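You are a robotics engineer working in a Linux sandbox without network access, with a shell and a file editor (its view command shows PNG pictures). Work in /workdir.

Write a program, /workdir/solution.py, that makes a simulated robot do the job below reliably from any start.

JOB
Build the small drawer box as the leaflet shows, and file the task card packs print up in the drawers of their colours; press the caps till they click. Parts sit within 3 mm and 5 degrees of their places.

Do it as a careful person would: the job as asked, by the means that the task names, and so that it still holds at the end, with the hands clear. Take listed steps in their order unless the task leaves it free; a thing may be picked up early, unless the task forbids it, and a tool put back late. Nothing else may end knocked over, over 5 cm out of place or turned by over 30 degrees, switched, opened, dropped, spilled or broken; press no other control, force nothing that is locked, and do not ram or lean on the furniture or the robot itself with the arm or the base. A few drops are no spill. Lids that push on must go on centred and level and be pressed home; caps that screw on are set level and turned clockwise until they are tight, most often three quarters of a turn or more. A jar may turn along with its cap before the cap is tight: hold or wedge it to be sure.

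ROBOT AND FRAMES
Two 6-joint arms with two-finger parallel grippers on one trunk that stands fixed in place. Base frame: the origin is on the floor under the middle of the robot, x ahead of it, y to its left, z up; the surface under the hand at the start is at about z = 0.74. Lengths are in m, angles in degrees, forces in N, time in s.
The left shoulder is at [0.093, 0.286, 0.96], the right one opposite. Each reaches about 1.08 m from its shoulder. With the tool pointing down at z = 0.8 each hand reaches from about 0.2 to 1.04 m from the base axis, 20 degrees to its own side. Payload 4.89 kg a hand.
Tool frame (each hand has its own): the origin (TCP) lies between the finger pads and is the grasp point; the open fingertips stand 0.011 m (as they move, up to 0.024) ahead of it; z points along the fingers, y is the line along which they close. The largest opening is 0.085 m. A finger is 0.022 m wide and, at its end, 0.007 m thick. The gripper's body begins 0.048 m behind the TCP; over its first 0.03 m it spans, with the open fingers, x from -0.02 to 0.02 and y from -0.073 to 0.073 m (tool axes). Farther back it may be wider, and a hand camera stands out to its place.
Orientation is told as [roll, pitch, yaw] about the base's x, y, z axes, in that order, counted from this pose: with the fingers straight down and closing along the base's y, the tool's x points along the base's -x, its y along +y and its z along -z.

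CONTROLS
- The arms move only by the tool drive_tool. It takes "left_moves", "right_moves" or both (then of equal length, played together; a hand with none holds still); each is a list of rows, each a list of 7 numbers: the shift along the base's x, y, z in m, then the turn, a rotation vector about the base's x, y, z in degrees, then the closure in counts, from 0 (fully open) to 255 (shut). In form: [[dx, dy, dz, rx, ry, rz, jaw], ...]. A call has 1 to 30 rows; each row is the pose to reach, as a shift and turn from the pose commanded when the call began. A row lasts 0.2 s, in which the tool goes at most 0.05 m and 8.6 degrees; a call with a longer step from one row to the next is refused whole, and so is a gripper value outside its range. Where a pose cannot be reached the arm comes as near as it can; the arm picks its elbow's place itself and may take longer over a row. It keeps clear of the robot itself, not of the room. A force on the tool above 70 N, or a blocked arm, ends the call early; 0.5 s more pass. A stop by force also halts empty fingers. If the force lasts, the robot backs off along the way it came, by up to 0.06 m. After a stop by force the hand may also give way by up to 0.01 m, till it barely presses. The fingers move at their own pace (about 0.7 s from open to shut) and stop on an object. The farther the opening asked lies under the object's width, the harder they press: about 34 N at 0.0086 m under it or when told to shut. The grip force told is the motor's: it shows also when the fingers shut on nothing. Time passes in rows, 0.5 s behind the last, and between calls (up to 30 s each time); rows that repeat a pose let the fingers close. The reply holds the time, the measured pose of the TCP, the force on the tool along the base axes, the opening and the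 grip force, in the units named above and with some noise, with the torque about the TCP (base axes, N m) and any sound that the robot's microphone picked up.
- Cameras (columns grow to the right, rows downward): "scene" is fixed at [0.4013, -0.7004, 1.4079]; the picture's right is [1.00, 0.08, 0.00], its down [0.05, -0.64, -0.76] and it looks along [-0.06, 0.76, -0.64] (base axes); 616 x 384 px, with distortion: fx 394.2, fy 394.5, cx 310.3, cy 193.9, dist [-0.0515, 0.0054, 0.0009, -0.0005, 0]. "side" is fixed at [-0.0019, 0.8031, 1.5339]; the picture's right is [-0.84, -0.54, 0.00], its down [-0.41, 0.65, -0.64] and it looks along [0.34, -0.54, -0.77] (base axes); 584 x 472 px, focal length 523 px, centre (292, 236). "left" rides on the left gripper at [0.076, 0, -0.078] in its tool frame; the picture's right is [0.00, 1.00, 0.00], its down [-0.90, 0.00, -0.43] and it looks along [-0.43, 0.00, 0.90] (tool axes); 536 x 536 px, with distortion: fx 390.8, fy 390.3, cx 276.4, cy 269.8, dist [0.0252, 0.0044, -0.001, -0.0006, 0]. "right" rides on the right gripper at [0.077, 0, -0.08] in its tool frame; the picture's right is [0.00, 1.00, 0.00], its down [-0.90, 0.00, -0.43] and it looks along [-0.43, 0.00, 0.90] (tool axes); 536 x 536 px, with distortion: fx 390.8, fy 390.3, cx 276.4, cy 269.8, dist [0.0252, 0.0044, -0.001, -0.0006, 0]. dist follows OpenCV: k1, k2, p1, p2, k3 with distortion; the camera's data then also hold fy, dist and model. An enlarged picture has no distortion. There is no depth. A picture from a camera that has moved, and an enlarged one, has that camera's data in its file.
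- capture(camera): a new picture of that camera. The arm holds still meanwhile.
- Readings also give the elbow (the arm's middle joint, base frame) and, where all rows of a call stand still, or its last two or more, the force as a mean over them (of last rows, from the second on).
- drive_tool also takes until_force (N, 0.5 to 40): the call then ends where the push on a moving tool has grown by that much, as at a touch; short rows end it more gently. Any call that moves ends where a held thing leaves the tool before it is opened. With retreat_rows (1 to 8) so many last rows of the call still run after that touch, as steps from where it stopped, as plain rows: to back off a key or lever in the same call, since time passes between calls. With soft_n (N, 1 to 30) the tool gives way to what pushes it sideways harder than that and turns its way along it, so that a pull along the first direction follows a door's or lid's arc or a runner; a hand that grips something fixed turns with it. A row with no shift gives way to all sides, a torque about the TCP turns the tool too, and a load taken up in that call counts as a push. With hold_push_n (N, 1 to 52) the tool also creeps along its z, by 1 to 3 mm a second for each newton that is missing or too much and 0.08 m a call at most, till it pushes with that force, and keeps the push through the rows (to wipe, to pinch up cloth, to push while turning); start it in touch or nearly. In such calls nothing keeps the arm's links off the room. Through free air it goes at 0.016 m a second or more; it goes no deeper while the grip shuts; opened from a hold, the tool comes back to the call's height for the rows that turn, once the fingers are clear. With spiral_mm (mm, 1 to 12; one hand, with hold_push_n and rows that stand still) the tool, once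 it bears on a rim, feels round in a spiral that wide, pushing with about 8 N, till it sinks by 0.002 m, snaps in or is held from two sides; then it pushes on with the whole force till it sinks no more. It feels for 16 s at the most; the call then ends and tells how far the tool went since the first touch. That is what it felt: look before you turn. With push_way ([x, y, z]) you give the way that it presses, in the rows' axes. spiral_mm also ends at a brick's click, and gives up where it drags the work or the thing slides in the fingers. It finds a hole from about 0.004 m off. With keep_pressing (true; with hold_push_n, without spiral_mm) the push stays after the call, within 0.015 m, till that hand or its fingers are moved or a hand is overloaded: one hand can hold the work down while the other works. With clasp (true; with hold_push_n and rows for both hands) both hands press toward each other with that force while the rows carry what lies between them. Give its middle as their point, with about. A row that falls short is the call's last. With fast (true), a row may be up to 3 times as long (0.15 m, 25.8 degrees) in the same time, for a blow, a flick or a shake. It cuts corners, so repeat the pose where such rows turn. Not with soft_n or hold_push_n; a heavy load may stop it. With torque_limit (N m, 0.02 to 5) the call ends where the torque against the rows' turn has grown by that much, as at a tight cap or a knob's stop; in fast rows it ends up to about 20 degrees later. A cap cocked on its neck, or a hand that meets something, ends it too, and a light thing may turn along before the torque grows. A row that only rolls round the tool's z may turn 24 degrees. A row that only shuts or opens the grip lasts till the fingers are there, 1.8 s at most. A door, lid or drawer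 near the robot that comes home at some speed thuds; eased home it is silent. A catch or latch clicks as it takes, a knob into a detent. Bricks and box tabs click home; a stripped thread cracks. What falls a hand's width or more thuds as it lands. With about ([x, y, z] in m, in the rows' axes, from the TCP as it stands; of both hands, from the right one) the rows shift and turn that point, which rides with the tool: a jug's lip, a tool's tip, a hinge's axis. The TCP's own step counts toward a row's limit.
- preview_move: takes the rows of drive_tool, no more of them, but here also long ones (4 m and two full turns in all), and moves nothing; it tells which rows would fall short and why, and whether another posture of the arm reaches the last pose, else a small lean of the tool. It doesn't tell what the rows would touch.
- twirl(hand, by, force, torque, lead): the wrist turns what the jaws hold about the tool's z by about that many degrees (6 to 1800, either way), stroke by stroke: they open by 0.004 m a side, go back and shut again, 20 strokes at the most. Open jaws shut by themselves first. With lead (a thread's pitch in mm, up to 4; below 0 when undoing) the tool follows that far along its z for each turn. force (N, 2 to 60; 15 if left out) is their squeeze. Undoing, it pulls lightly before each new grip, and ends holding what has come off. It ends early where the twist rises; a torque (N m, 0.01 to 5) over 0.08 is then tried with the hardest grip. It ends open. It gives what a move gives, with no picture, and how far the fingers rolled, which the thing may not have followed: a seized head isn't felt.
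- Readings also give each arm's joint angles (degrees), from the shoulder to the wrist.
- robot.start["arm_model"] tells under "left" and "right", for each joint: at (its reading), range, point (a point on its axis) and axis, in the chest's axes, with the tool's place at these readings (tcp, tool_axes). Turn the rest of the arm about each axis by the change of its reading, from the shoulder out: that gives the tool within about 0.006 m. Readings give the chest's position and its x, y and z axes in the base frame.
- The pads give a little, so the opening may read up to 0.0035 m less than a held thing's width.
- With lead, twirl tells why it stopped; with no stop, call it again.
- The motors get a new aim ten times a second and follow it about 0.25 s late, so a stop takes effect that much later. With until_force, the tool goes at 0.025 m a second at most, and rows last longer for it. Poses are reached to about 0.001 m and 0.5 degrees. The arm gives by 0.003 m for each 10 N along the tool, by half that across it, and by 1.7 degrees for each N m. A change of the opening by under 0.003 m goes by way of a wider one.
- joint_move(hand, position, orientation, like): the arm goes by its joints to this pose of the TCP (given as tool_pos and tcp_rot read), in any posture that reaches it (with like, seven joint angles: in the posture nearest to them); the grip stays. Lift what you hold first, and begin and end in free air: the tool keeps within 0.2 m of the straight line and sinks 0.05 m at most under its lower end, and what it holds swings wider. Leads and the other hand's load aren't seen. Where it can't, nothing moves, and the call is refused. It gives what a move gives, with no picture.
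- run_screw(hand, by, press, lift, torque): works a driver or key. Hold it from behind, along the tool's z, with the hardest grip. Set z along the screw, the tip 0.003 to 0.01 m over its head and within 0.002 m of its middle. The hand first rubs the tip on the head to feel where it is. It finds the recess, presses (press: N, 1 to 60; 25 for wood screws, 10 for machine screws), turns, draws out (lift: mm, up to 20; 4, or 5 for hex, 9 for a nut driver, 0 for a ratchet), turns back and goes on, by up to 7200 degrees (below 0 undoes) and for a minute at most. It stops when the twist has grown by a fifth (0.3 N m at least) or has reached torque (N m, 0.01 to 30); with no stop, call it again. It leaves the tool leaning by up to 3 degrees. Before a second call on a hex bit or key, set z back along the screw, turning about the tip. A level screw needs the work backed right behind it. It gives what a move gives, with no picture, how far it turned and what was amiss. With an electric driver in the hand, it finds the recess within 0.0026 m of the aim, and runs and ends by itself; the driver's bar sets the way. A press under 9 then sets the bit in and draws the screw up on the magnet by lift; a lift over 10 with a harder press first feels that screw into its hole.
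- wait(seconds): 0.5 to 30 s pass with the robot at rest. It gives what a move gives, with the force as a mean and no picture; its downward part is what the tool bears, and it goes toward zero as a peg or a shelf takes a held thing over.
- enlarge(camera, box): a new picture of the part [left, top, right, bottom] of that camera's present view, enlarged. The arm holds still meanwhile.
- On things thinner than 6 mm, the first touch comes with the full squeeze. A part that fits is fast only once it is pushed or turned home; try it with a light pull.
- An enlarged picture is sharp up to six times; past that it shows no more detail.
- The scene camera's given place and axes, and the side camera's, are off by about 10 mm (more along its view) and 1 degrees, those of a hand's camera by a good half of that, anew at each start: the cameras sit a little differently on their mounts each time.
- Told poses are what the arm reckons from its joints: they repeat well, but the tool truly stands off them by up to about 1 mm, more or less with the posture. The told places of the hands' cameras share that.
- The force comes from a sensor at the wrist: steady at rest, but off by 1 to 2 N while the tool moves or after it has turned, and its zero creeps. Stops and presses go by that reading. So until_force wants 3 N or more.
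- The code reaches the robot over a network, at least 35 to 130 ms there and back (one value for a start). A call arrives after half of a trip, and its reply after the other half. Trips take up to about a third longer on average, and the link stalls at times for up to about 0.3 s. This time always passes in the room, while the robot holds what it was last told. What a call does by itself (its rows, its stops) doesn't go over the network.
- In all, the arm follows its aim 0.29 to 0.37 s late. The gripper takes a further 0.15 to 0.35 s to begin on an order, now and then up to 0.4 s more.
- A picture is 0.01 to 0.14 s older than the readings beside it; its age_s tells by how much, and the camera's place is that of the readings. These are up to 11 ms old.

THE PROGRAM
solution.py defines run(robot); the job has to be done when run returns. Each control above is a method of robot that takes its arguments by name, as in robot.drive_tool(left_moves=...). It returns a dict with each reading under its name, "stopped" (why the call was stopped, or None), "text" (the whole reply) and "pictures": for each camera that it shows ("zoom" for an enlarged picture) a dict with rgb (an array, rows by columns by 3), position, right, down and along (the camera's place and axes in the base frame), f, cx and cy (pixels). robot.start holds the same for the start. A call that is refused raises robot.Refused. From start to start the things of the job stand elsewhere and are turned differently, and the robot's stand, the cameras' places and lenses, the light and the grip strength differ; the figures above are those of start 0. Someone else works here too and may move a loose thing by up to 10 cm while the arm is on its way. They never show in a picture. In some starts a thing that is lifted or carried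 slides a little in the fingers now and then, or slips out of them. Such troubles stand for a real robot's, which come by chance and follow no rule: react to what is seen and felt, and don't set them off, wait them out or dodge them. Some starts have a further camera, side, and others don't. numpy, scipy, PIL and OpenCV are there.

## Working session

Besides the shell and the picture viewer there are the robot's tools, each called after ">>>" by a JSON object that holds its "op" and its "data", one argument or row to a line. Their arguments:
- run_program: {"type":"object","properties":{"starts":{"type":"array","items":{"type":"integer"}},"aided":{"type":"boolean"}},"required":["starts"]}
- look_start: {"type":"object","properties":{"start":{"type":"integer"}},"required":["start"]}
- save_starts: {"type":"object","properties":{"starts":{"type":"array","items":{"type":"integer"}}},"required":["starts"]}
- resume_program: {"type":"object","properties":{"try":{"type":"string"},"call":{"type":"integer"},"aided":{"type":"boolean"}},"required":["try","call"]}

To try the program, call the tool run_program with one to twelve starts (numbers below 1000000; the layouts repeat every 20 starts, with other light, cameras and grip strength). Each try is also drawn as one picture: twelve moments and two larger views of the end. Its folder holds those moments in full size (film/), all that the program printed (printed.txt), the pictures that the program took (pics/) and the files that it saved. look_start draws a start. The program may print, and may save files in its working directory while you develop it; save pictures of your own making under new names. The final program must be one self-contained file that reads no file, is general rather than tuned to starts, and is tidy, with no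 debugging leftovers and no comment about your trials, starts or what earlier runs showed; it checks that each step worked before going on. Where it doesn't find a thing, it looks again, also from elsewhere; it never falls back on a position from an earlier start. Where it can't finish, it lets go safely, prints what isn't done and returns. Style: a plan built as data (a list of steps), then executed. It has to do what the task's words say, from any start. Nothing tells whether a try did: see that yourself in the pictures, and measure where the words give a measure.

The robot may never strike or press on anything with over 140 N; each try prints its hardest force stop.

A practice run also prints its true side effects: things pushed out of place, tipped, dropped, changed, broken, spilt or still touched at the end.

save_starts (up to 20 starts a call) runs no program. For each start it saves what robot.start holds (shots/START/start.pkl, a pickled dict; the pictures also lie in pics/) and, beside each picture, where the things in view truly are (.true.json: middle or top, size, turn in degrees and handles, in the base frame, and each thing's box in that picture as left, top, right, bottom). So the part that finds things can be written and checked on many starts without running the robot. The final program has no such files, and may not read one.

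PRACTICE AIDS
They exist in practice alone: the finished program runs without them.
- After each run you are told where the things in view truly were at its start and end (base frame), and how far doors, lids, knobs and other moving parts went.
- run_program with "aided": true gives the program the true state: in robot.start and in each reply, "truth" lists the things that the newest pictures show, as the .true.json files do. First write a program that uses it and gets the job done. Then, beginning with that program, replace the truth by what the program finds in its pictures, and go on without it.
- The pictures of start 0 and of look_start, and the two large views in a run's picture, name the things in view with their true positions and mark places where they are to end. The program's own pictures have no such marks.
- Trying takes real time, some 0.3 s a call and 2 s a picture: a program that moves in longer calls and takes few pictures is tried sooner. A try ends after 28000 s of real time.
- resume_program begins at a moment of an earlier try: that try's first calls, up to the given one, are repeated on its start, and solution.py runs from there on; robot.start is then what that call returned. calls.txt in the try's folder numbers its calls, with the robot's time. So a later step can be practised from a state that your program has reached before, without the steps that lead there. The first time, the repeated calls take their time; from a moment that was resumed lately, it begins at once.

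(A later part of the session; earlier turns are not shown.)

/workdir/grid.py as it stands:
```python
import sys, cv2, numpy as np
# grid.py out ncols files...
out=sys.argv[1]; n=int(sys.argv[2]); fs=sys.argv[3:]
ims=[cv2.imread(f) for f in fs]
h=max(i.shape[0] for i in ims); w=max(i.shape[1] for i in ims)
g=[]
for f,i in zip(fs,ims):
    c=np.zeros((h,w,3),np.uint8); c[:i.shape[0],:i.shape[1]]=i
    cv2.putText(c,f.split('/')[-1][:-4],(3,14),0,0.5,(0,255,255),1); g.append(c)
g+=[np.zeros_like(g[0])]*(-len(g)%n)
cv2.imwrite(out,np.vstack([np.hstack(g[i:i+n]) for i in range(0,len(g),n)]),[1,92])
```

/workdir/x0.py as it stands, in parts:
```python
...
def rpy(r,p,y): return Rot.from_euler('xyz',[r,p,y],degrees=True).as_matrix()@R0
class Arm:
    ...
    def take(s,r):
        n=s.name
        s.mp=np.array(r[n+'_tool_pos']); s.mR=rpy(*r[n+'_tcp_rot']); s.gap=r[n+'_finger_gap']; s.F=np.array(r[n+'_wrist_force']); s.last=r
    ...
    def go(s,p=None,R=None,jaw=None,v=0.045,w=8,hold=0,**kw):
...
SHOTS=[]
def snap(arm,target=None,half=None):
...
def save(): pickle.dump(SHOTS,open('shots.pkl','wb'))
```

View /workdir/v/a.jpg

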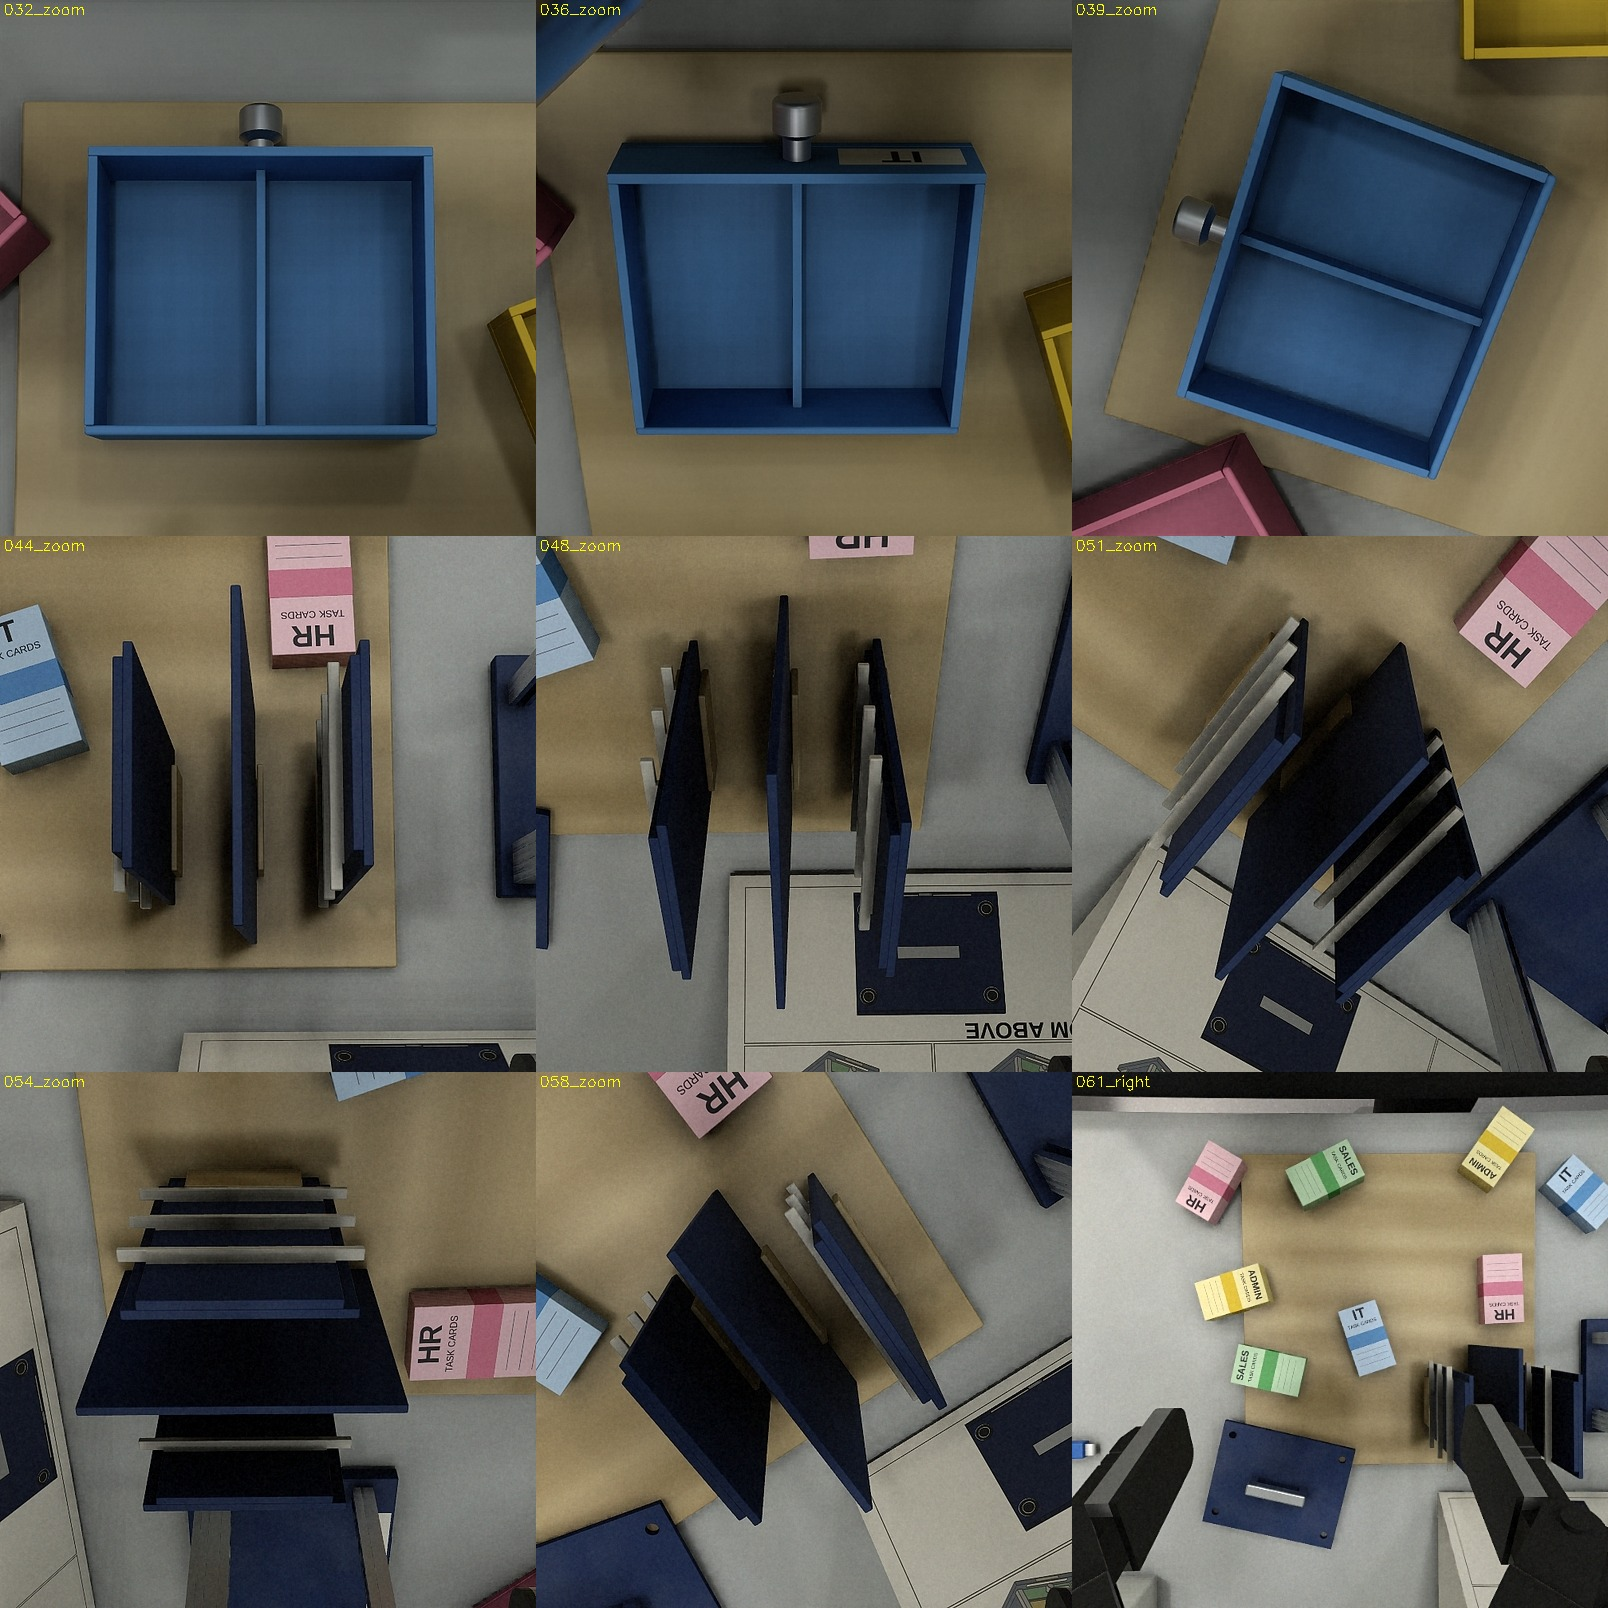

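```bash
cd /workdir; cat > cal.py <<'E'
import numpy as np, cv2, pickle, sys
from scipy.spatial.transform import Rotation as Rot
from scipy.optimize import least_squares
np.set_printoptions(precision=4,suppress=True,linewidth=160)
def K(p): return np.array([[p['f'],0,p['cx']],[0,p.get('fy',p['f']),p['cy']],[0,0,1]])
def D(p): return np.array(p.get('dist',np.zeros(5)),float)
OFF=0.5
def norm(p,uv): return cv2.undistortPoints(np.array(uv,float).reshape(-1,1,2)+OFF,K(p),D(p)).reshape(-1,2)
def pose(p,x):
    R=np.array([p['right'],p['down'],p['along']]).T; u,_,v=np.linalg.svd(R); R=u@v
    return p['position']+R@x[:3]*1e-3, R@Rot.from_rotvec(x[3:6],degrees=True).as_matrix()
def rays(p,n,x):
    c,R=pose(p,x); s=1+x[6]*1e-2 if len(x)>6 else 1
    d=np.c_[n/s,np.ones(len(n))]@R.T; return c,d/np.linalg.norm(d,axis=1)[:,None]
def proj(p,X,x):
    c,R=pose(p,x); q=(np.array(X,float).reshape(-1,3)-c)@R
    return cv2.projectPoints(q,np.zeros(3),np.zeros(3),K(p),D(p))[0].reshape(-1,2)-OFF
def tri(obs,x):
    A=np.zeros((3,3));b=np.zeros(3)
    for p,uv in obs:
        c,d=rays(p,norm(p,[uv]),x); M=np.eye(3)-np.outer(d[0],d[0]); A+=M;b+=M@c
    X=np.linalg.solve(A,b); return X,[np.round(proj(p,X,x)[0]-uv,1) for p,uv in obs]
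def onz(p,uv,z,x,ax=2):
    c,d=rays(p,norm(p,uv),x); return c+d*((z-c[ax])/d[:,ax])[:,None]
def calib(S,nf=6,verbose=True):
    sift=cv2.SIFT_create(contrastThreshold=0.02,enable_precise_upscale=True); F=[]
    for p in S:
        g=cv2.cvtColor(p['rgb'],cv2.COLOR_RGB2GRAY); m=np.full(g.shape,255,np.uint8)
        if 'dist' in p: m[325:,:145]=0; m[325:,385:]=0; m[505:]=0
        k,d=sift.detectAndCompute(g,m); F.append((norm(p,[a.pt for a in k]),d))
    M=[]; bf=cv2.BFMatcher()
    for i in range(len(S)):
        for j in range(i):
            m=[a for a,b in bf.knnMatch(F[i][1],F[j][1],k=2) if a.distance<0.7*b.distance]
            if len(m)>8 and np.linalg.norm(S[i]['position']-S[j]['position'])>0.03: M.append([i,j,F[i][0][[a.queryIdx for a in m]],F[j][0][[a.trainIdx for a in m]]])
    def res(x,split=False):
        o=[]
        for i,j,a,b in M:
            c1,d1=rays(S[i],a,x); c2,d2=rays(S[j],b,x); t=c2-c1; t/=np.linalg.norm(t)
            n1=np.cross(t,d1); n2=np.cross(t,d2)
            o.append(390*np.sum(n1*d2,1)/np.sqrt(np.sum(n1**2+n2**2,1)))
        return o if split else np.concatenate(o)
    x=np.zeros(nf)
    for th,sc in ((20,2),(2,0.4),(1,0.25)):
        for m,r in zip(M,res(x,True)): k=abs(r)<th; m[2]=m[2][k]; m[3]=m[3][k]
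        o=least_squares(res,x,loss='cauchy',f_scale=sc); x=o.x
    r=res(x)
    if verbose:
        print(len(r),'med',np.median(abs(r)),'x',x,'sd',np.sqrt(np.diag(np.linalg.inv(o.jac.T@o.jac)))*r.std())
    return x
if __name__=='__main__':
    A=pickle.load(open(sys.argv[1]+'/shots.pkl','rb'))
    for arm in ('left','right'):
        S=[p for p in A if p['arm']==arm and 'dist' in p]
        for p in S:
            R=np.array([p['right'],p['down'],p['along']]).T
            print(p['tR'].T@(p['position']-p['tp']), p['tR'].T@R[:,2])
        calib(S); calib(S,7)
        calib(S[::2]); calib(S[1::2])
E
time python cal.py runs/004_start4
```

```text
[ 0.0765 -0.0011 -0.0795] [-0.43   -0.002   0.9028]
[ 0.0769 -0.0009 -0.0794] [-0.4316 -0.0018  0.902 ]
[ 0.0772 -0.001  -0.0794] [-0.4303 -0.0016  0.9027]
[ 0.076  -0.0005 -0.0792] [-0.4319  0.0007  0.902 ]
[ 0.0779 -0.0007 -0.0794] [-0.4294 -0.0002  0.9032]
[ 0.0757  0.     -0.0798] [-0.4309  0.      0.9025]
[ 0.0767 -0.001  -0.0795] [-0.4306 -0.0006  0.9024]
[ 0.0769 -0.0009 -0.0792] [-0.4318 -0.0005  0.902 ]
[ 0.0762 -0.0011 -0.0793] [-0.4309 -0.001   0.9024]
[ 0.0769 -0.0013 -0.0795] [-0.4318  0.0004  0.9019]
[ 0.0757 -0.0002 -0.0796] [-0.4306 -0.0001  0.9026]
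1417 med 0.16836666896425553 x [ 0.0357  1.9996 -3.5634  0.3772  0.373   0.1287] sd [0.1504 0.1806 0.4945 0.0262 0.022  0.032 ]
1419 med 0.1649203525023616 x [ 0.0917  1.7814 -4.0593  0.3619  0.3612  0.147   0.3698] sd [0.1492 0.1917 0.5612 0.0267 0.0217 0.0312 0.1566]
265 med 0.17043470503744043 x [-0.1588  1.4491 -3.6066  0.2914  0.433   0.0934] sd [0.392  0.5881 0.6627 0.0915 0.048  0.0664]
340 med 0.14469539739495133 x [-0.4347  2.0671 -3.2251  0.4146  0.4458  0.0903] sd [0.5012 0.402  1.5885 0.047  0.0728 0.064 ]
[ 0.0762 -0.0006 -0.079 ] [-0.4313 -0.001   0.9021]
[ 0.0772 -0.0006 -0.0793] [-0.4299 -0.0005  0.9029]
[ 0.077  -0.0006 -0.079 ] [-0.4294 -0.0017  0.9031]
[ 0.0777  0.0003 -0.0793] [-0.4298 -0.0016  0.9029]
[ 0.0762 -0.0005 -0.0792] [-0.4312 -0.0012  0.9022]
[ 0.0764 -0.0005 -0.0791] [-0.4303 -0.0012  0.9027]
[ 0.0767 -0.0006 -0.0791] [-0.4312 -0.0012  0.9022]
445 med 0.15119480674703262 x [ 6.0483  2.8215 -7.9974 -0.3013  0.3301  0.626 ] sd [0.2351 0.3062 0.2007 0.0451 0.033  0.0241]
442 med 0.14842641541642454 x [ 6.0242  2.6859 -8.9649 -0.3178  0.3359  0.6249  0.2801] sd [0.2287 0.3472 1.2093 0.0492 0.0323 0.0237 0.342 ]
98 med 0.1475157400430025 x [ 6.5667  3.4641 -8.1976 -0.2383  0.2629  0.6614] sd [0.5596 0.7054 1.0461 0.0851 0.082  0.0387]
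62 med 0.13177192537361337 x [ 4.8927  1.2915 -8.1564 -0.2192  0.3637  0.9731] sd [1.1424 2.0323 1.2014 0.1217 0.2747 0.4298]
real	0m10.726s
user	0m13.740s
sys	0m0.607s
```

```bash
cd /workdir; cat > meas1.py <<'E'
from cal import *
import glob
A=pickle.load(open('runs/004_start4/shots.pkl','rb'))
names=[int(f.split('/')[-1][:3]) for f in sorted(glob.glob('runs/004_start4/pics/*.png'))[4:]]
P=dict(zip(names,A))
for arm in ('left','right'):
    S=[p for p in A if p['arm']==arm and 'dist' in p]
    M=np.vstack([np.c_[p['tR'],np.eye(3)] for p in S]); b=np.concatenate([p['position']-p['tp'] for p in S])
    x=np.linalg.lstsq(M,b,rcond=None)[0]; print(x*1e3,(M@x-b).std()*1e3)
xl=np.array([ 0.0357,1.9996,-3.5634,0.3772,0.373,0.1287]); xr=np.array([ 6.0483,2.8215,-7.9974,-0.3013,0.3301,0.626 ])
def T(name,x,o,*obs):
    X,r=tri([(P[k],np.array(uv)%536) for k,uv in obs],x); print(name,np.round((X-o)*1e3,1),*r)
o=np.array([0.461,0.18,0.74])
T('pinFR',xl,o,(19,(225,312)),(26,(1336,913)))
T('pinFL',xl,o,(20,(814,315)),(27,(288,1456)))
T('pinBR',xl,o,(21,(1294.5,222.5)),(28,(763,1381)))
T('pinBL',xl,o,(22,(279.5,762)),(29,(1329,1370)))
T('FR front inner',xl,o,(19,(319,318)),(26,(1394,797)))
T('FR back inner',xl,o,(19,(321,442)),(26,(1447,876)))
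T('FL front inner',xl,o,(20,(723,320)),(27,(207,1375)))
T('FL back inner',xl,o,(20,(720,444)),(27,(235,1477)))
T('BR front outer',xl,o,(21,(1280,123)),(28,(710,1265)))
T('BR front inner',xl,o,(21,(1384,123)),(28,(784,1245)))
T('BR back inner',xl,o,(21,(1386,318)),(28,(848,1344)))
for z in (0.880,):
    print(np.round((onz(P[19],[(214,390),(319,318),(321,442),(293,442),(245,442),(215,442),(292,392)],z,xl)-o)*1e3,1))
    print(np.round((onz(P[20],np.array([(723,320),(720,444),(747,444),(794,444),(825,444),(826,393)])%536,z,xl)-o)*1e3,1))
    print(np.round((onz(P[21],np.array([(1280,123),(1310,123),(1355,123),(1384,123),(1384,172),(1384,234),(1335,234),(1335,279),(1386,279),(1386,318)])%536,z,xl)-o)*1e3,1))
    print(np.round((onz(P[22],np.array([(296,663),(267,663),(222,662),(193,662),(192,711),(191,774),(241,776),(240,819),(190,819),(190,857)])%536,z,xl)-o)*1e3,1))
T('base FR',xl,o,(6,(737,127)),(8,(1265,97)),(11,(192,753)))
T('base FL',xl,o,(6,(880,127)),(8,(1428,97)),(11,(257,629)),(13,(888,754)))
T('strip R',xl,o,(3,(230,167.5)),(6,(762,130)),(16,(1289,802)))
T('strip R',xl,o,(3,(230,176.5)),(6,(762,140)),(16,(1298,802)))
T('strip L',xl,o,(3,(316.5,168)),(6,(855,130)),(16,(1290,716)))
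o=np.array([0.291,0.38,0.746])
T('dr FR',xl,o,(32,(89,147)),(36,(608,174)),(39,(1177,394)))
T('dr FL',xl,o,(32,(433,148)),(36,(985,174)),(39,(1275,73)))
T('dr BR',xl,o,(32,(85,434)),(36,(636,433)),(39,(1436,478)))
T('dr BL',xl,o,(32,(436,434)),(36,(958,433)),(39,(1555,177)))
T('dr FR in',xl,o,(32,(97,156)),(36,(618,184)),(39,(1188,390)))
T('dr BL in',xl,o,(32,(428,426)),(36,(951,427)),(39,(1545,181)))
T('div F',xl,o,(32,(261,170)),(39,(1241,240)))
T('div B',xl,o,(32,(261,426)),(36,(797,407)),(39,(1481,321)))
print(np.round((onz(P[32],[(239,110),(283,110),(261,103),(261,138),(249,143),(273,143)],0.760,xl)-o)*1e3,1))
o=np.array([0.485,-0.014,0.746])
T('back top near',xr,o,(44,(235.5,586)),(48,(771.5,776)),(54,(408,1410)))
T('back top far',xr,o,(44,(237.5,924)),(48,(781,1008)),(54,(76,1412)))
T('sideA top near',xr,o,(44,(127.5,642)),(48,(662,826)),(54,(359,1315)))
T('sideA top far',xr,o,(44,(127,867)),(48,(686,978)),(54,(121,1316)))
T('sideA step near',xr,o,(44,(117.5,657)),(48,(654,838)),(54,(343,1304)))
T('sideA step far',xr,o,(44,(117.5,853)),(48,(676,970)),(54,(136,1305)))
T('sideB top near',xr,o,(44,(364,640)),(48,(905,824)),(54,(345,1506)))
T('sideB top far',xr,o,(44,(368,865)),(48,(890,976)),(54,(143,1507)))
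T('runA3 near top in',xr,o,(48,(640,762)),(54,(365,1251)),(51,(1283,671)))
T('runA2 near top in',xr,o,(48,(651,713)),(54,(355,1217)),(51,(1288,642)))
T('runA1 near top in',xr,o,(48,(661,670)),(54,(347,1188)),(51,(1292,618)))
print(np.round((onz(P[44],np.array([(231,600),(240.5,600),(112,700),(122.5,700),(132,700),(350,700),(360,700),(370,700)])%536,0.875,xr)-o)*1e3,1))
E
python meas1.py
```

```text
[ 76.9595  -0.0019 -80.2543   0.108   -1.0573  -0.9146] 0.11254221956884565
[ 76.7093   0.1605 -79.8151  -0.0242  -0.7575  -0.7386] 0.155621919569173
pinFR [-42.4 -59.8 155.8] [0.3 0.1] [-0.3  0. ]
pinFL [-41.8  57.9 155.6] [-0.2 -0.1] [0.3 0. ]
pinBR [ 42.8 -60.3 156. ] [0.2 0.1] [-0.2  0. ]
pinBL [ 43.4  57.4 155.8] [-1.2 -0.4] [1.1 0.1]
FR front inner [-45.7 -54.5 141.8] [0.6 0.3] [-0.6  0.1]
FR back inner [-34.2 -54.8 140.8] [0.7 0.3] [-0.6  0.1]
FL front inner [-45.   52.8 141.7] [-0. -0.] [0. 0.]
FL back inner [-33.3  52.8 141.4] [-0.6 -0.2] [0.6 0. ]
BR front outer [ 34.5 -65.4 141.9] [-0.3 -0.1] [ 0.2 -0. ]
BR front inner [ 34.5 -55.  141.8] [-0.5 -0.1] [ 0.4 -0.1]
BR back inner [ 54.3 -55.1 141.8] [0.9 0.3] [-0.7  0.1]
[[-39.3 -65.4 140. ]
 [-46.2 -55.  140. ]
 [-34.4 -55.1 140. ]
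 [-34.4 -57.8 140. ]
 [-34.4 -62.5 140. ]
 [-34.4 -65.4 140. ]
 [-39.1 -57.8 140. ]]
[[-45.5  53.2 140. ]
 [-33.6  53.2 140. ]
 [-33.6  55.8 140. ]
 [-33.6  60.5 140. ]
 [-33.6  63.5 140. ]
 [-38.5  63.5 140. ]]
[[ 34.6 -65.9 140. ]
 [ 34.6 -62.8 140. ]
 [ 34.6 -58.3 140. ]
 [ 34.6 -55.4 140. ]
 [ 39.6 -55.5 140. ]
 [ 45.9 -55.6 140. ]
 [ 45.9 -60.6 140. ]
 [ 50.5 -60.7 140. ]
 [ 50.5 -55.5 140. ]
 [ 54.5 -55.6 140. ]]
[[ 35.2  63.2 140. ]
 [ 35.2  60.2 140. ]
 [ 35.1  55.7 140. ]
 [ 35.1  52.7 140. ]
 [ 40.1  52.7 140. ]
 [ 46.6  52.7 140. ]
 [ 46.8  57.8 140. ]
 [ 51.2  57.8 140. ]
 [ 51.2  52.7 140. ]
 [ 55.1  52.8 140. ]]
base FR [-59.1 -70.3  10.4] [-0.8  0.3] [0.7 0.1] [-0.2 -0.4]
base FL [-57.8  69.    7.6] [0.1 1. ] [-0.5 -0.1] [-0.6 -0.8] [ 0.1 -0.1]
strip R [-57.1 -46.   12.2] [ 0.1 -0.1] [-0.6 -0.3] [ 0.4 -0.5]
strip R [-47.9 -46.3  11.9] [-0.  -0.1] [-0.3 -0.2] [ 0.3 -0.2]
strip L [-56.4  44.2   9.7] [-0.1  0.1] [-0.2 -0.1] [-0.  -0.3]
dr FR [-34.5 -53.6  26.8] [0.1 0.1] [-0.1  0. ] [-0.2  0. ]
dr FL [-34.4  51.3  26.6] [-0.9 -0.1] [0.5 0.2] [ 0.2 -0.4]
dr BR [ 53.4 -53.8  26. ] [0. 1.] [ 1.  -0.1] [-1.2  0.7]
dr BL [53.1 51.2 26.8] [ 0.5 -0.6] [-0.7 -0.2] [0.8 0.1]
dr FR in [-31.7 -51.1  26.8] [0.2 0.3] [0.  0.1] [-0.4  0.1]
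dr BL in [50.8 48.9 26.6] [ 0.6 -0.4] [-0.2 -0.4] [0.5 0.6]
div F [-30.6  -1.1  17.5] [-0. -0.] [ 0. -0.]
div B [50.2 -1.1 15.4] [0.4 0.2] [ 0.7 -0.5] [-0.1  1.2]
[[-51.4  -8.1  14. ]
 [-51.5   6.   14. ]
 [-53.8  -1.1  14. ]
 [-42.2  -1.1  14. ]
 [-40.6  -4.9  14. ]
 [-40.6   2.7  14. ]]
back top near [-56.5  -1.  128.6] [ 0.3 -1.4] [0.3 0. ] [-1.1 -0.7]
back top far [ 58.9  -1.2 128.4] [ 0.5 -0.1] [-0.1  0.3] [ 0.1 -0.5]
sideA top near [-37.2 -37.5 128.5] [ 0.6 -1.1] [0.1 0.3] [-0.8 -1. ]
sideA top far [ 39.4 -37.8 128.3] [-0.  -0.7] [0.9 0.5] [-0.2 -1.2]
sideA step near [-32.  -41.  128.2] [ 0.4 -0.5] [-0.2  0.1] [-0.5 -0.3]
sideA step far [ 34.5 -41.2 128. ] [-0.6 -1. ] [ 0.9 -0.1] [-1.  -0.5]
sideB top near [-37.   42.  128.5] [-0.2 -0.5] [ 0.4 -0. ] [-0.4 -0.2]
sideB top far [ 39.7  42.2 128. ] [ 0.6 -0. ] [-0.7 -0.2] [-0.1  0.2]
runA3 near top in [-42.  -47.9  99.2] [-0.3  0.6] [ 0.2 -1.8] [1.7 1.2]
runA2 near top in [-41.8 -48.   66.3] [-0.2 -0.2] [ 0.2 -0.3] [0.1 0.7]
runA1 near top in [-41.6 -48.   33. ] [-0.3 -0.7] [-0.2  1.1] [-0.9 -0.2]
[[-50.9  -2.7 129. ]
 [-50.9   0.5 129. ]
 [-16.7 -42.8 129. ]
 [-16.7 -39.2 129. ]
 [-16.6 -36.1 129. ]
 [-15.9  36.9 129. ]
 [-15.9  40.3 129. ]
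 [-15.9  43.6 129. ]]
```

```bash
cd /workdir; cat x0.py > solution.py; cat >> solution.py <<'E'
def show(a,tag):
    r=a.last; n=a.name
    print(tag,'t',r['t'],'err',np.round((a.mp-a.p)*1e3,1),r[n+'_tcp_rot'],'F',r[n+'_wrist_force'],'T',r[n+'_ft_torque'],'gap',a.gap,r[n+'_grasp_force'],[k for k in r if 'sound' in k])
def run(robot):
    L=Arm(robot,'left'); R=Arm(robot,'right')
    R.go([0.40,-0.10,1.0]); show(R,'move')
    for i in range(2): R.take(robot.wait(seconds=0.5)); show(R,'wait')
    for d in ([0.0003,0,0],[0,0.0003,0],[-0.0005,0,0],[0,-0.0005,0.0003]):
        R.go(R.p+d); show(R,'small')
    L.go([0.33,0.20,1.05],Rot.from_euler('z',-90,degrees=True).as_matrix()@rpy(0,-50,0),hold=2); snap(L)
    R.go(R=rpy(0,0,90),hold=1); snap(L); SHOTS[-1]['other']=(R.mp,R.mR)
    for j in (60,130,200,255):
        R.go(jaw=j); show(R,'jaw%d'%j)
        if j in(130,255): snap(L); SHOTS[-1]['other']=(R.mp,R.mR)
        snap(R)
    R.go([0.4,-0.35,1.05],rpy(0,0,0),jaw=0)
    # drawer by knob
    L.go([0.242,0.38,0.95],rpy(0,0,0),jaw=150)
    L.go([0.242,0.38,0.773],hold=2); show(L,'knob')
    L.go(jaw=255); show(L,'shut'); snap(L)
    L.go([0.242,0.38,0.80],v=0.005,hold=4); show(L,'lift'); p=snap(L)
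    L.take(robot.wait(seconds=5)); show(L,'wait')
    print([t for t in robot.capture(camera='scene')['truth'] if t['name']=='blue card drawer'])
    L.go([0.242,0.38,0.773],v=0.005); L.go(jaw=150); L.go([0.242,0.38,0.97])
    # frame by post
    L.go([0.461-0.040,0.239,0.97]); L.go([0.461-0.040,0.239,0.875],hold=3); show(L,'post')
    L.go(jaw=255); show(L,'shut')
    L.go(L.p+[0,0,0.02],v=0.003,hold=4); show(L,'lift'); snap(L)
    L.take(robot.wait(seconds=3)); show(L,'wait')
    print([t for t in robot.capture(camera='scene')['truth'] if 'frame' in t['name']])
    c=np.array([0.461,0.18,0]); 
    for k in range(3):
        Q=Rot.from_euler('z',-15,degrees=True).as_matrix(); L.go(c+Q@(L.p-c),Q@L.R,w=4); show(L,'turn')
    L.go(L.p-[0,0,0.02],v=0.003,hold=2); show(L,'down'); L.go(jaw=150); L.go(L.p+[0,0,0.1])
    print([t for t in robot.capture(camera='scene')['truth'] if 'frame' in t['name']])
    save()
E
```

```text
(no output)
```

>>> {"op": "run_program", "data": {
  "starts": [4],
  "aided": true
}}

```text
start 4: the program ran to its end; ended at 67 s after 47 calls; force stops 0; side effects: none; picture: runs/005_start4/film.png
truly, at the start (base frame, m): drawer box frame middle [0.461, 0.18, 0.818], turned -90.0 degrees; side panel middle [0.485, 0.026, 0.81], turned -90.0 degrees; side panel middle [0.485, -0.054, 0.81], turned -90.0 degrees; back panel middle [0.485, -0.012, 0.81], turned -90.0 degrees; green card drawer middle [0.567, 0.484, 0.758], turned -71.0 degrees; green task card pack middle [0.252, -0.161, 0.755], turned 26.0 degrees; green task card pack middle [0.451, -0.221, 0.755], turned 167.0 degrees; yellow card drawer middle [0.32, 0.516, 0.76], turned -69.0 degrees; yellow task card pack middle [0.228, 0.013, 0.755], turned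 -126.0 degrees; yellow task card pack middle [0.371, -0.256, 0.754], turned 15.0 degrees; pink card drawer middle [0.278, 0.236, 0.757], turned -46.0 degrees; pink task card pack middle [0.259, -0.277, 0.752], turned -122.0 degrees; pink task card pack middle [0.37, 0.019, 0.755], turned -88.0 degrees; blue card drawer middle [0.291, 0.38, 0.76], turned -90.0 degrees; blue task card pack middle [0.419, -0.12, 0.755], turned 108.0 degrees; blue task card pack middle [0.272, 0.104, 0.749], turned 137.0 degrees
truly, at the end (base frame, m): drawer box frame middle [0.461, 0.18, 0.818], turned -90.0 degrees; side panel middle [0.485, 0.026, 0.81], turned -90.0 degrees; side panel middle [0.485, -0.054, 0.81], turned -90.0 degrees; back panel middle [0.485, -0.012, 0.81], turned -90.0 degrees; green card drawer middle [0.567, 0.484, 0.758], turned -71.0 degrees; green task card pack middle [0.252, -0.161, 0.755], turned 26.0 degrees; green task card pack middle [0.451, -0.221, 0.755], turned 167.0 degrees; yellow card drawer middle [0.32, 0.516, 0.76], turned -69.0 degrees; yellow task card pack middle [0.228, 0.013, 0.755], turned -126.0 degrees; yellow task card pack middle [0.371, -0.256, 0.754], turned 15.0 degrees; pink card drawer middle [0.278, 0.236, 0.757], turned -46.0 degrees; pink task card pack middle [0.259, -0.277, 0.752], turned -122.0 degrees; pink task card pack middle [0.37, 0.019, 0.755], turned -88.0 degrees; blue card drawer middle [0.291, 0.38, 0.76], turned -90.0 degrees; blue task card pack middle [0.419, -0.12, 0.755], turned 108.0 degrees; blue task card pack middle [0.272, 0.104, 0.749], turned 137.0 degrees
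0.1 []
small t 7.7 err [ 0.1  0.5 -0.6] [-0.1, -0.1, 0.0] F [-0.1, -0.1, -0.1] T [0.02, -0.01, 0.0] gap 0.0853 0.0 []
jaw60 t 16.5 err [ 0.5  0.2 -0.5] [0.1, 0.0, 90.0] F [-5.0, 2.6, -0.4] T [-0.37, -0.67, 0.01] gap 0.0652 0.0 []
jaw130 t 18.0 err [ 0.5  0.2 -0.5] [0.1, 0.0, 90.0] F [-5.0, 2.5, -0.4] T [-0.35, -0.67, 0.01] gap 0.0423 0.2 []
jaw200 t 19.5 err [ 0.5  0.2 -0.5] [0.1, 0.0, 90.0] F [-5.0, 2.4, -0.3] T [-0.35, -0.67, 0.0] gap 0.0184 0.0 []
jaw255 t 21.0 err [ 0.5  0.2 -0.5] [0.1, 0.0, 90.0] F [-5.0, 2.6, -0.4] T [-0.39, -0.66, 0.01] gap 0.0 27.8 []
knob t 28.7 err [-5.000e-01 -1.000e-01  1.607e+02] [0.1, -0.2, -0.2] F [-0.2, -0.2, 0.2] T [0.04, -0.05, 0.0] gap 0.0356 0.0 []
shut t 30.3 err [ -0.5  -0.2 160.7] [0.1, -0.2, -0.2] F [-0.3, 0.1, 0.0] T [-0.01, -0.05, 0.01] gap 0.0 29.7 []
lift t 33.1 err [-1.000e-01  0.000e+00  1.605e+02] [0.1, -0.2, -0.2] F [-1.2, 0.3, 0.0] T [-0.04, -0.18, -0.02] gap 0.0 30.2 []
wait t 38.8 err [-1.000e-01  0.000e+00  1.605e+02] [0.1, -0.2, -0.2] F [-0.9, -0.2, 0.2] T [0.02, -0.14, -0.01] gap 0.0 30.0 []
[{'name': 'blue card drawer', 'centre': [0.291, 0.38, 0.76], 'size': [0.105, 0.105, 0.028], 'yaw': -90.0, 'tilt': 0, 'foot_top_z': [0.746, 0.774]}]
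post t 48.1 err [-7.000e-01 -1.000e-01  1.606e+02] [0.1, -0.2, -0.2] F [-0.1, -0.1, 0.4] T [0.01, -0.01, 0.0] gap 0.0348 0.0 []
shut t 49.7 err [-7.000e-01 -1.000e-01  1.607e+02] [0.1, -0.2, -0.2] F [0.2, -0.2, 0.5] T [0.03, 0.02, 0.0] gap 0.0 30.1 []
lift t 52.7 err [-1.000e-01  2.000e-01  1.607e+02] [0.1, -0.2, -0.2] F [0.1, -0.1, -0.2] T [0.02, -0.01, 0.0] gap 0.0 29.8 []
wait t 56.4 err [-1.000e-01  2.000e-01  1.607e+02] [0.1, -0.2, -0.2] F [0.1, -0.1, 0.0] T [0.01, 0.01, 0.0] gap 0.0 29.7 []
[{'name': 'drawer box frame', 'centre': [0.461, 0.18, 0.818], 'size': [0.14, 0.12, 0.156], 'yaw': -90.0, 'tilt': 0, 'foot_top_z': [0.74, 0.896]}]
turn t 58.0 err [-1.000e-01 -1.000e-01  1.602e+02] [0.0, -0.2, -15.0] F [-0.3, 0.1, 0.4] T [0.01, -0.09, 0.04] gap 0.0 29.9 []
turn t 59.6 err [ 0.000e+00 -1.000e-01  1.606e+02] [0.0, -0.1, -30.2] F [-1.1, -0.7, 0.0] T [0.13, -0.18, 0.05] gap 0.0 30.0 []
turn t 61.1 err [-2.000e-01  1.000e-01  1.603e+02] [-0.1, 0.0, -45.0] F [-1.2, -0.7, 0.2] T [0.16, -0.18, 0.08] gap 0.0 29.4 []
down t 63.7 err [ -0.   -0.  160.7] [-0.1, 0.0, -45.0] F [-1.1, -0.5, 1.2] T [0.15, -0.17, 0.09] gap 0.0 30.6 []
[{'name': 'drawer box frame', 'centre': [0.461, 0.18, 0.818], 'size': [0.14, 0.12, 0.156], 'yaw': -90.0, 'tilt': 0, 'foot_top_z': [0.74, 0.896]}]
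```

```bash
cd /workdir; head -9 runs/005_start4/printed.txt; python - <<'E'
import pickle
for p in pickle.load(open('runs/005_start4/shots.pkl','rb'))[:3]: print(p['arm'],p['tp'],p['position'])
E
F=(runs/005_start4/pics/*.png); python grid.py v/a.jpg 4 ${F[@]:4:8}
```

```text
move t 1.6 err [-0.5  0.  -0.2] [0.0, -0.2, 0.0] F [0.0, 0.1, -0.1] T [0.0, 0.0, 0.01] gap 0.0853 0.1 []
wait t 2.7 err [-0.1  0.3 -0.3] [-0.1, -0.1, 0.0] F [0.3, 0.2, -0.1] T [-0.02, 0.05, 0.0] gap 0.0853 0.1 []
wait t 3.8 err [-0.1  0.3 -0.2] [-0.1, -0.1, 0.0] F [0.3, 0.0, 0.0] T [0.02, 0.04, 0.0] gap 0.0853 0.1 []
small t 4.7 err [-0.4  0.3 -0.3] [-0.1, -0.1, 0.0] F [0.2, -0.2, -0.1] T [0.03, 0.04, 0.0] gap 0.0853 0.0 []
small t 5.7 err [-0.4  0.  -0.3] [-0.1, -0.1, 0.0] F [0.1, 0.1, -0.1] T [0.0, 0.01, 0.01] gap 0.0853 0.0 []
small t 6.7 err [ 0.1  0.  -0.3] [-0.1, -0.1, 0.0] F [0.1, 0.0, -0.2] T [0.02, 0.01, 0.0] gap 0.0853 0.1 []
small t 7.7 err [ 0.1  0.5 -0.6] [-0.1, -0.1, 0.0] F [-0.1, -0.1, -0.1] T [0.02, -0.01, 0.0] gap 0.0853 0.0 []
jaw60 t 16.5 err [ 0.5  0.2 -0.5] [0.1, 0.0, 90.0] F [-5.0, 2.6, -0.4] T [-0.37, -0.67, 0.01] gap 0.0652 0.0 []
jaw130 t 18.0 err [ 0.5  0.2 -0.5] [0.1, 0.0, 90.0] F [-5.0, 2.5, -0.4] T [-0.35, -0.67, 0.01] gap 0.0423 0.2 []
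left [0.3296 0.1996 1.0504] [0.33   0.3094 1.042 ]
left [0.3296 0.1996 1.0504] [0.33   0.3095 1.042 ]
right [ 0.4003 -0.1     0.9998] [ 0.4003 -0.1776  1.079 ]
```

View /workdir/v/a.jpg

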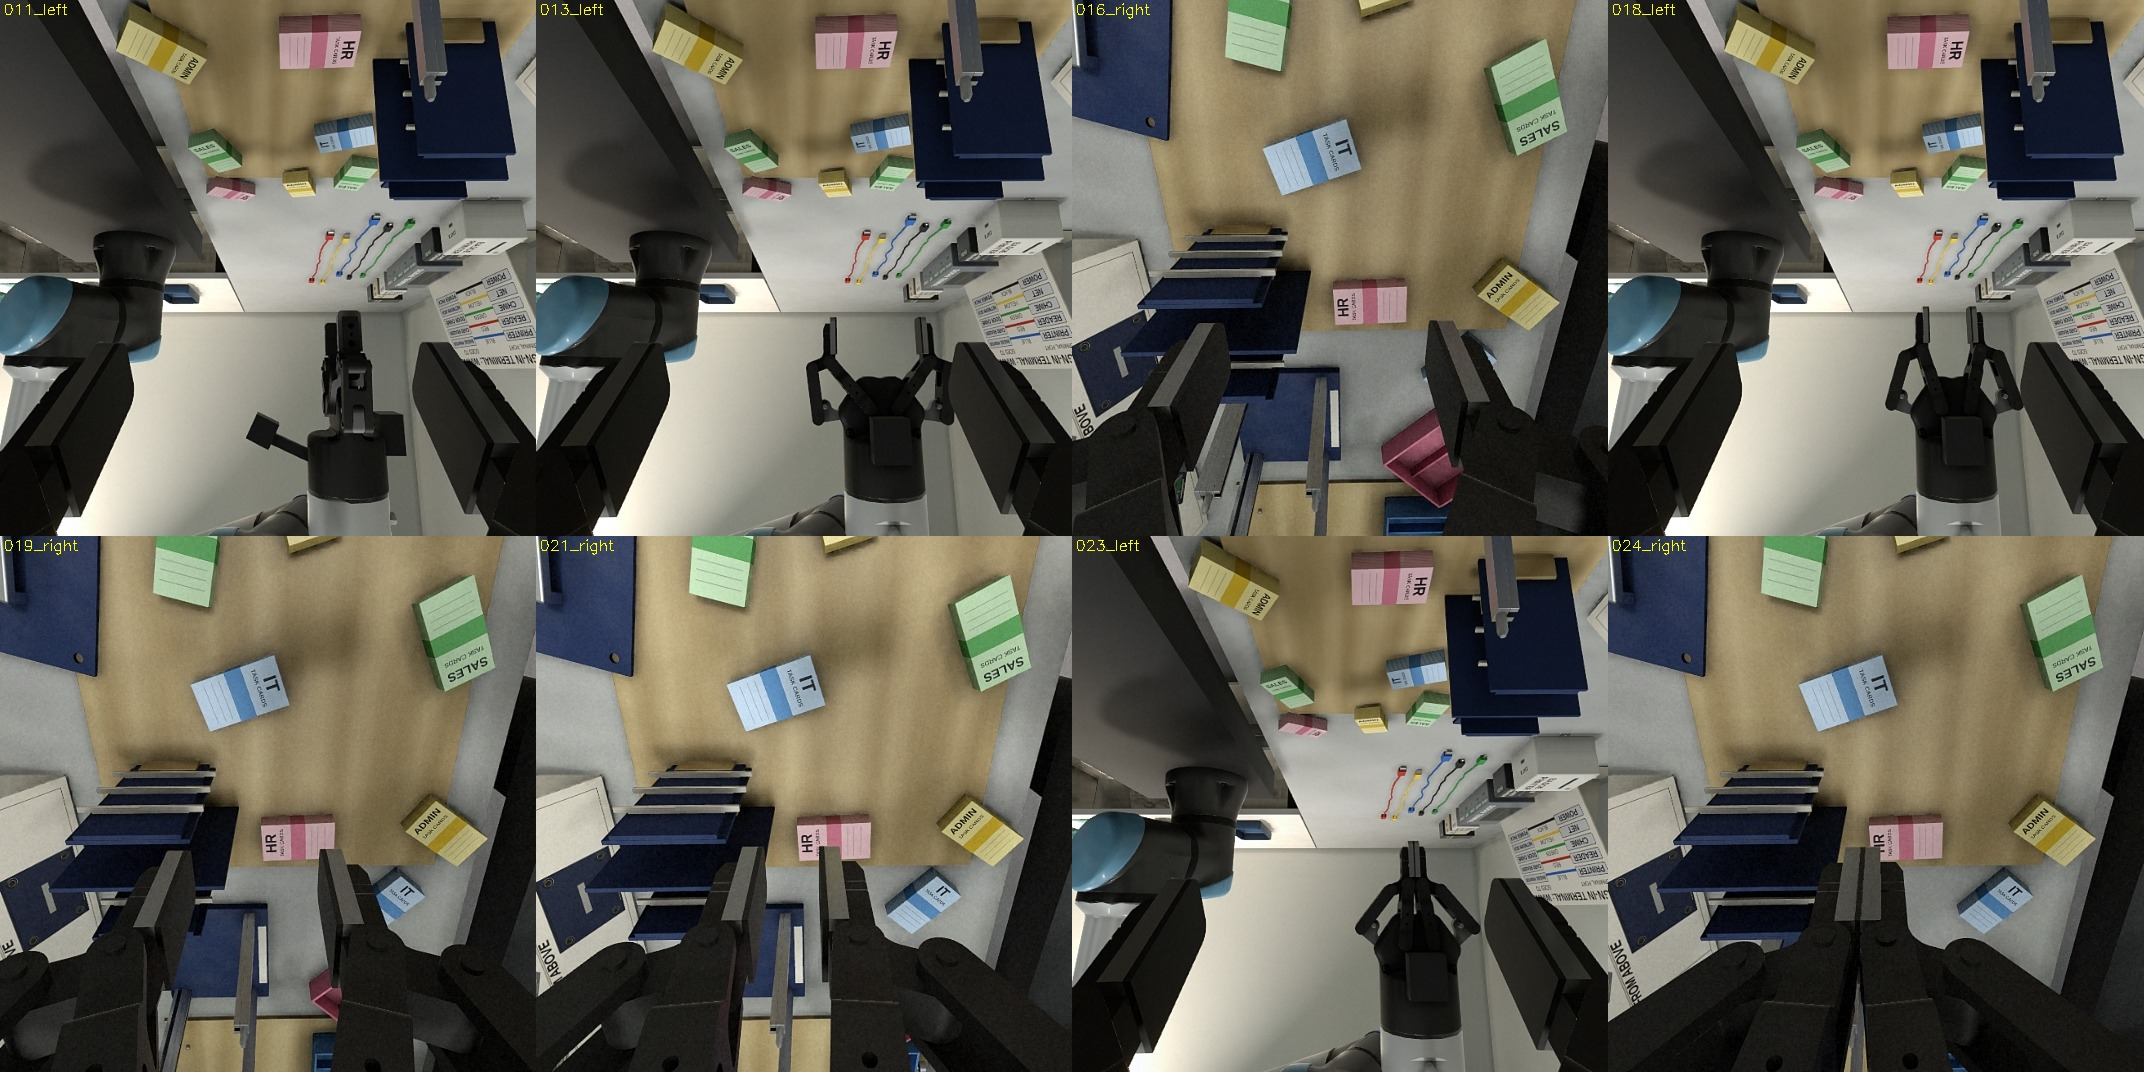

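```bash
cd /workdir; cat x0.py > solution.py; cat >> solution.py <<'E'
def show(a,tag):
    r=a.last; n=a.name
    print(tag,'t',r['t'],'err',np.round((a.mp-a.p)*1e3,1),r[n+'_tcp_rot'],'F',r[n+'_wrist_force'],'T',r[n+'_ft_torque'],'gap',a.gap,r[n+'_grasp_force'],[k for k in r if 'sound' in k])
def row(a,p,R): return [float(x) for x in [*(np.array(p)-a.p),*Rot.from_matrix(R@a.R.T).as_rotvec(degrees=True),150]]
def run(robot):
    L=Arm(robot,'left'); R=Arm(robot,'right')
    R.go([0.4,-0.35,1.05],rpy(0,0,0),jaw=0)
    L.go([0.36,0.42,0.95],jaw=150)
    r=robot.preview_move(left_moves=[row(L,[0.242,0.38,0.95],L.R),row(L,[0.242,0.38,0.773],L.R)]); print(r)
    r=robot.preview_move(left_moves=[row(L,[0.342,0.38,0.95],L.R)]); print(r); ok=r['text']
    t=time.time()
    for y in (0.42,0.32,0.52):
      for o in [(0,0,0),(0,0,90),(0,0,-90),(0,0,160),(0,15,0)]:
        out=[]
        for z in (0.77,0.95):
            lo,hi=0.15,0.35
            for k in range(5):
                x=(lo+hi)/2
                r=robot.preview_move(left_moves=[row(L,[0.36,y,z],rpy(*o)),row(L,[x,y,z],rpy(*o))])
                if 'short' in r['text'].replace(ok,'') and len(r['text'])>len(ok)+5: lo=x
                else: hi=x
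            out.append(round(hi,3))
        print(y,o,out)
    print(time.time()-t)
    L.go([0.461-0.040,0.239,0.97]); L.go([0.461-0.040,0.239,0.875],hold=3); show(L,'post')
    L.go(jaw=255); show(L,'shut')
    L.go(L.p+[0,0,0.02],v=0.003,hold=4); show(L,'lift'); snap(L)
    L.take(robot.wait(seconds=3)); show(L,'wait')
    print([t for t in robot.capture(camera='scene')['truth'] if 'frame' in t['name']])
    c=np.array([0.461,0.18,0]); 
    for k in range(3):
        Q=Rot.from_euler('z',-15,degrees=True).as_matrix(); L.go(c+Q@(L.p-c),Q@L.R,w=4); show(L,'turn')
    L.go(L.p-[0,0,0.02],v=0.003,hold=2); show(L,'down'); L.go(jaw=150); L.go(L.p+[0,0,0.1])
    print([t for t in robot.capture(camera='scene')['truth'] if 'frame' in t['name']])
    L.go([0.242,0.38,0.95],rpy(0,0,0)); r=L.go([0.242,0.38,0.85]); print(r['text'][-500:], r['stopped'],list(r))
    save()
E
```

```text
(no output)
```

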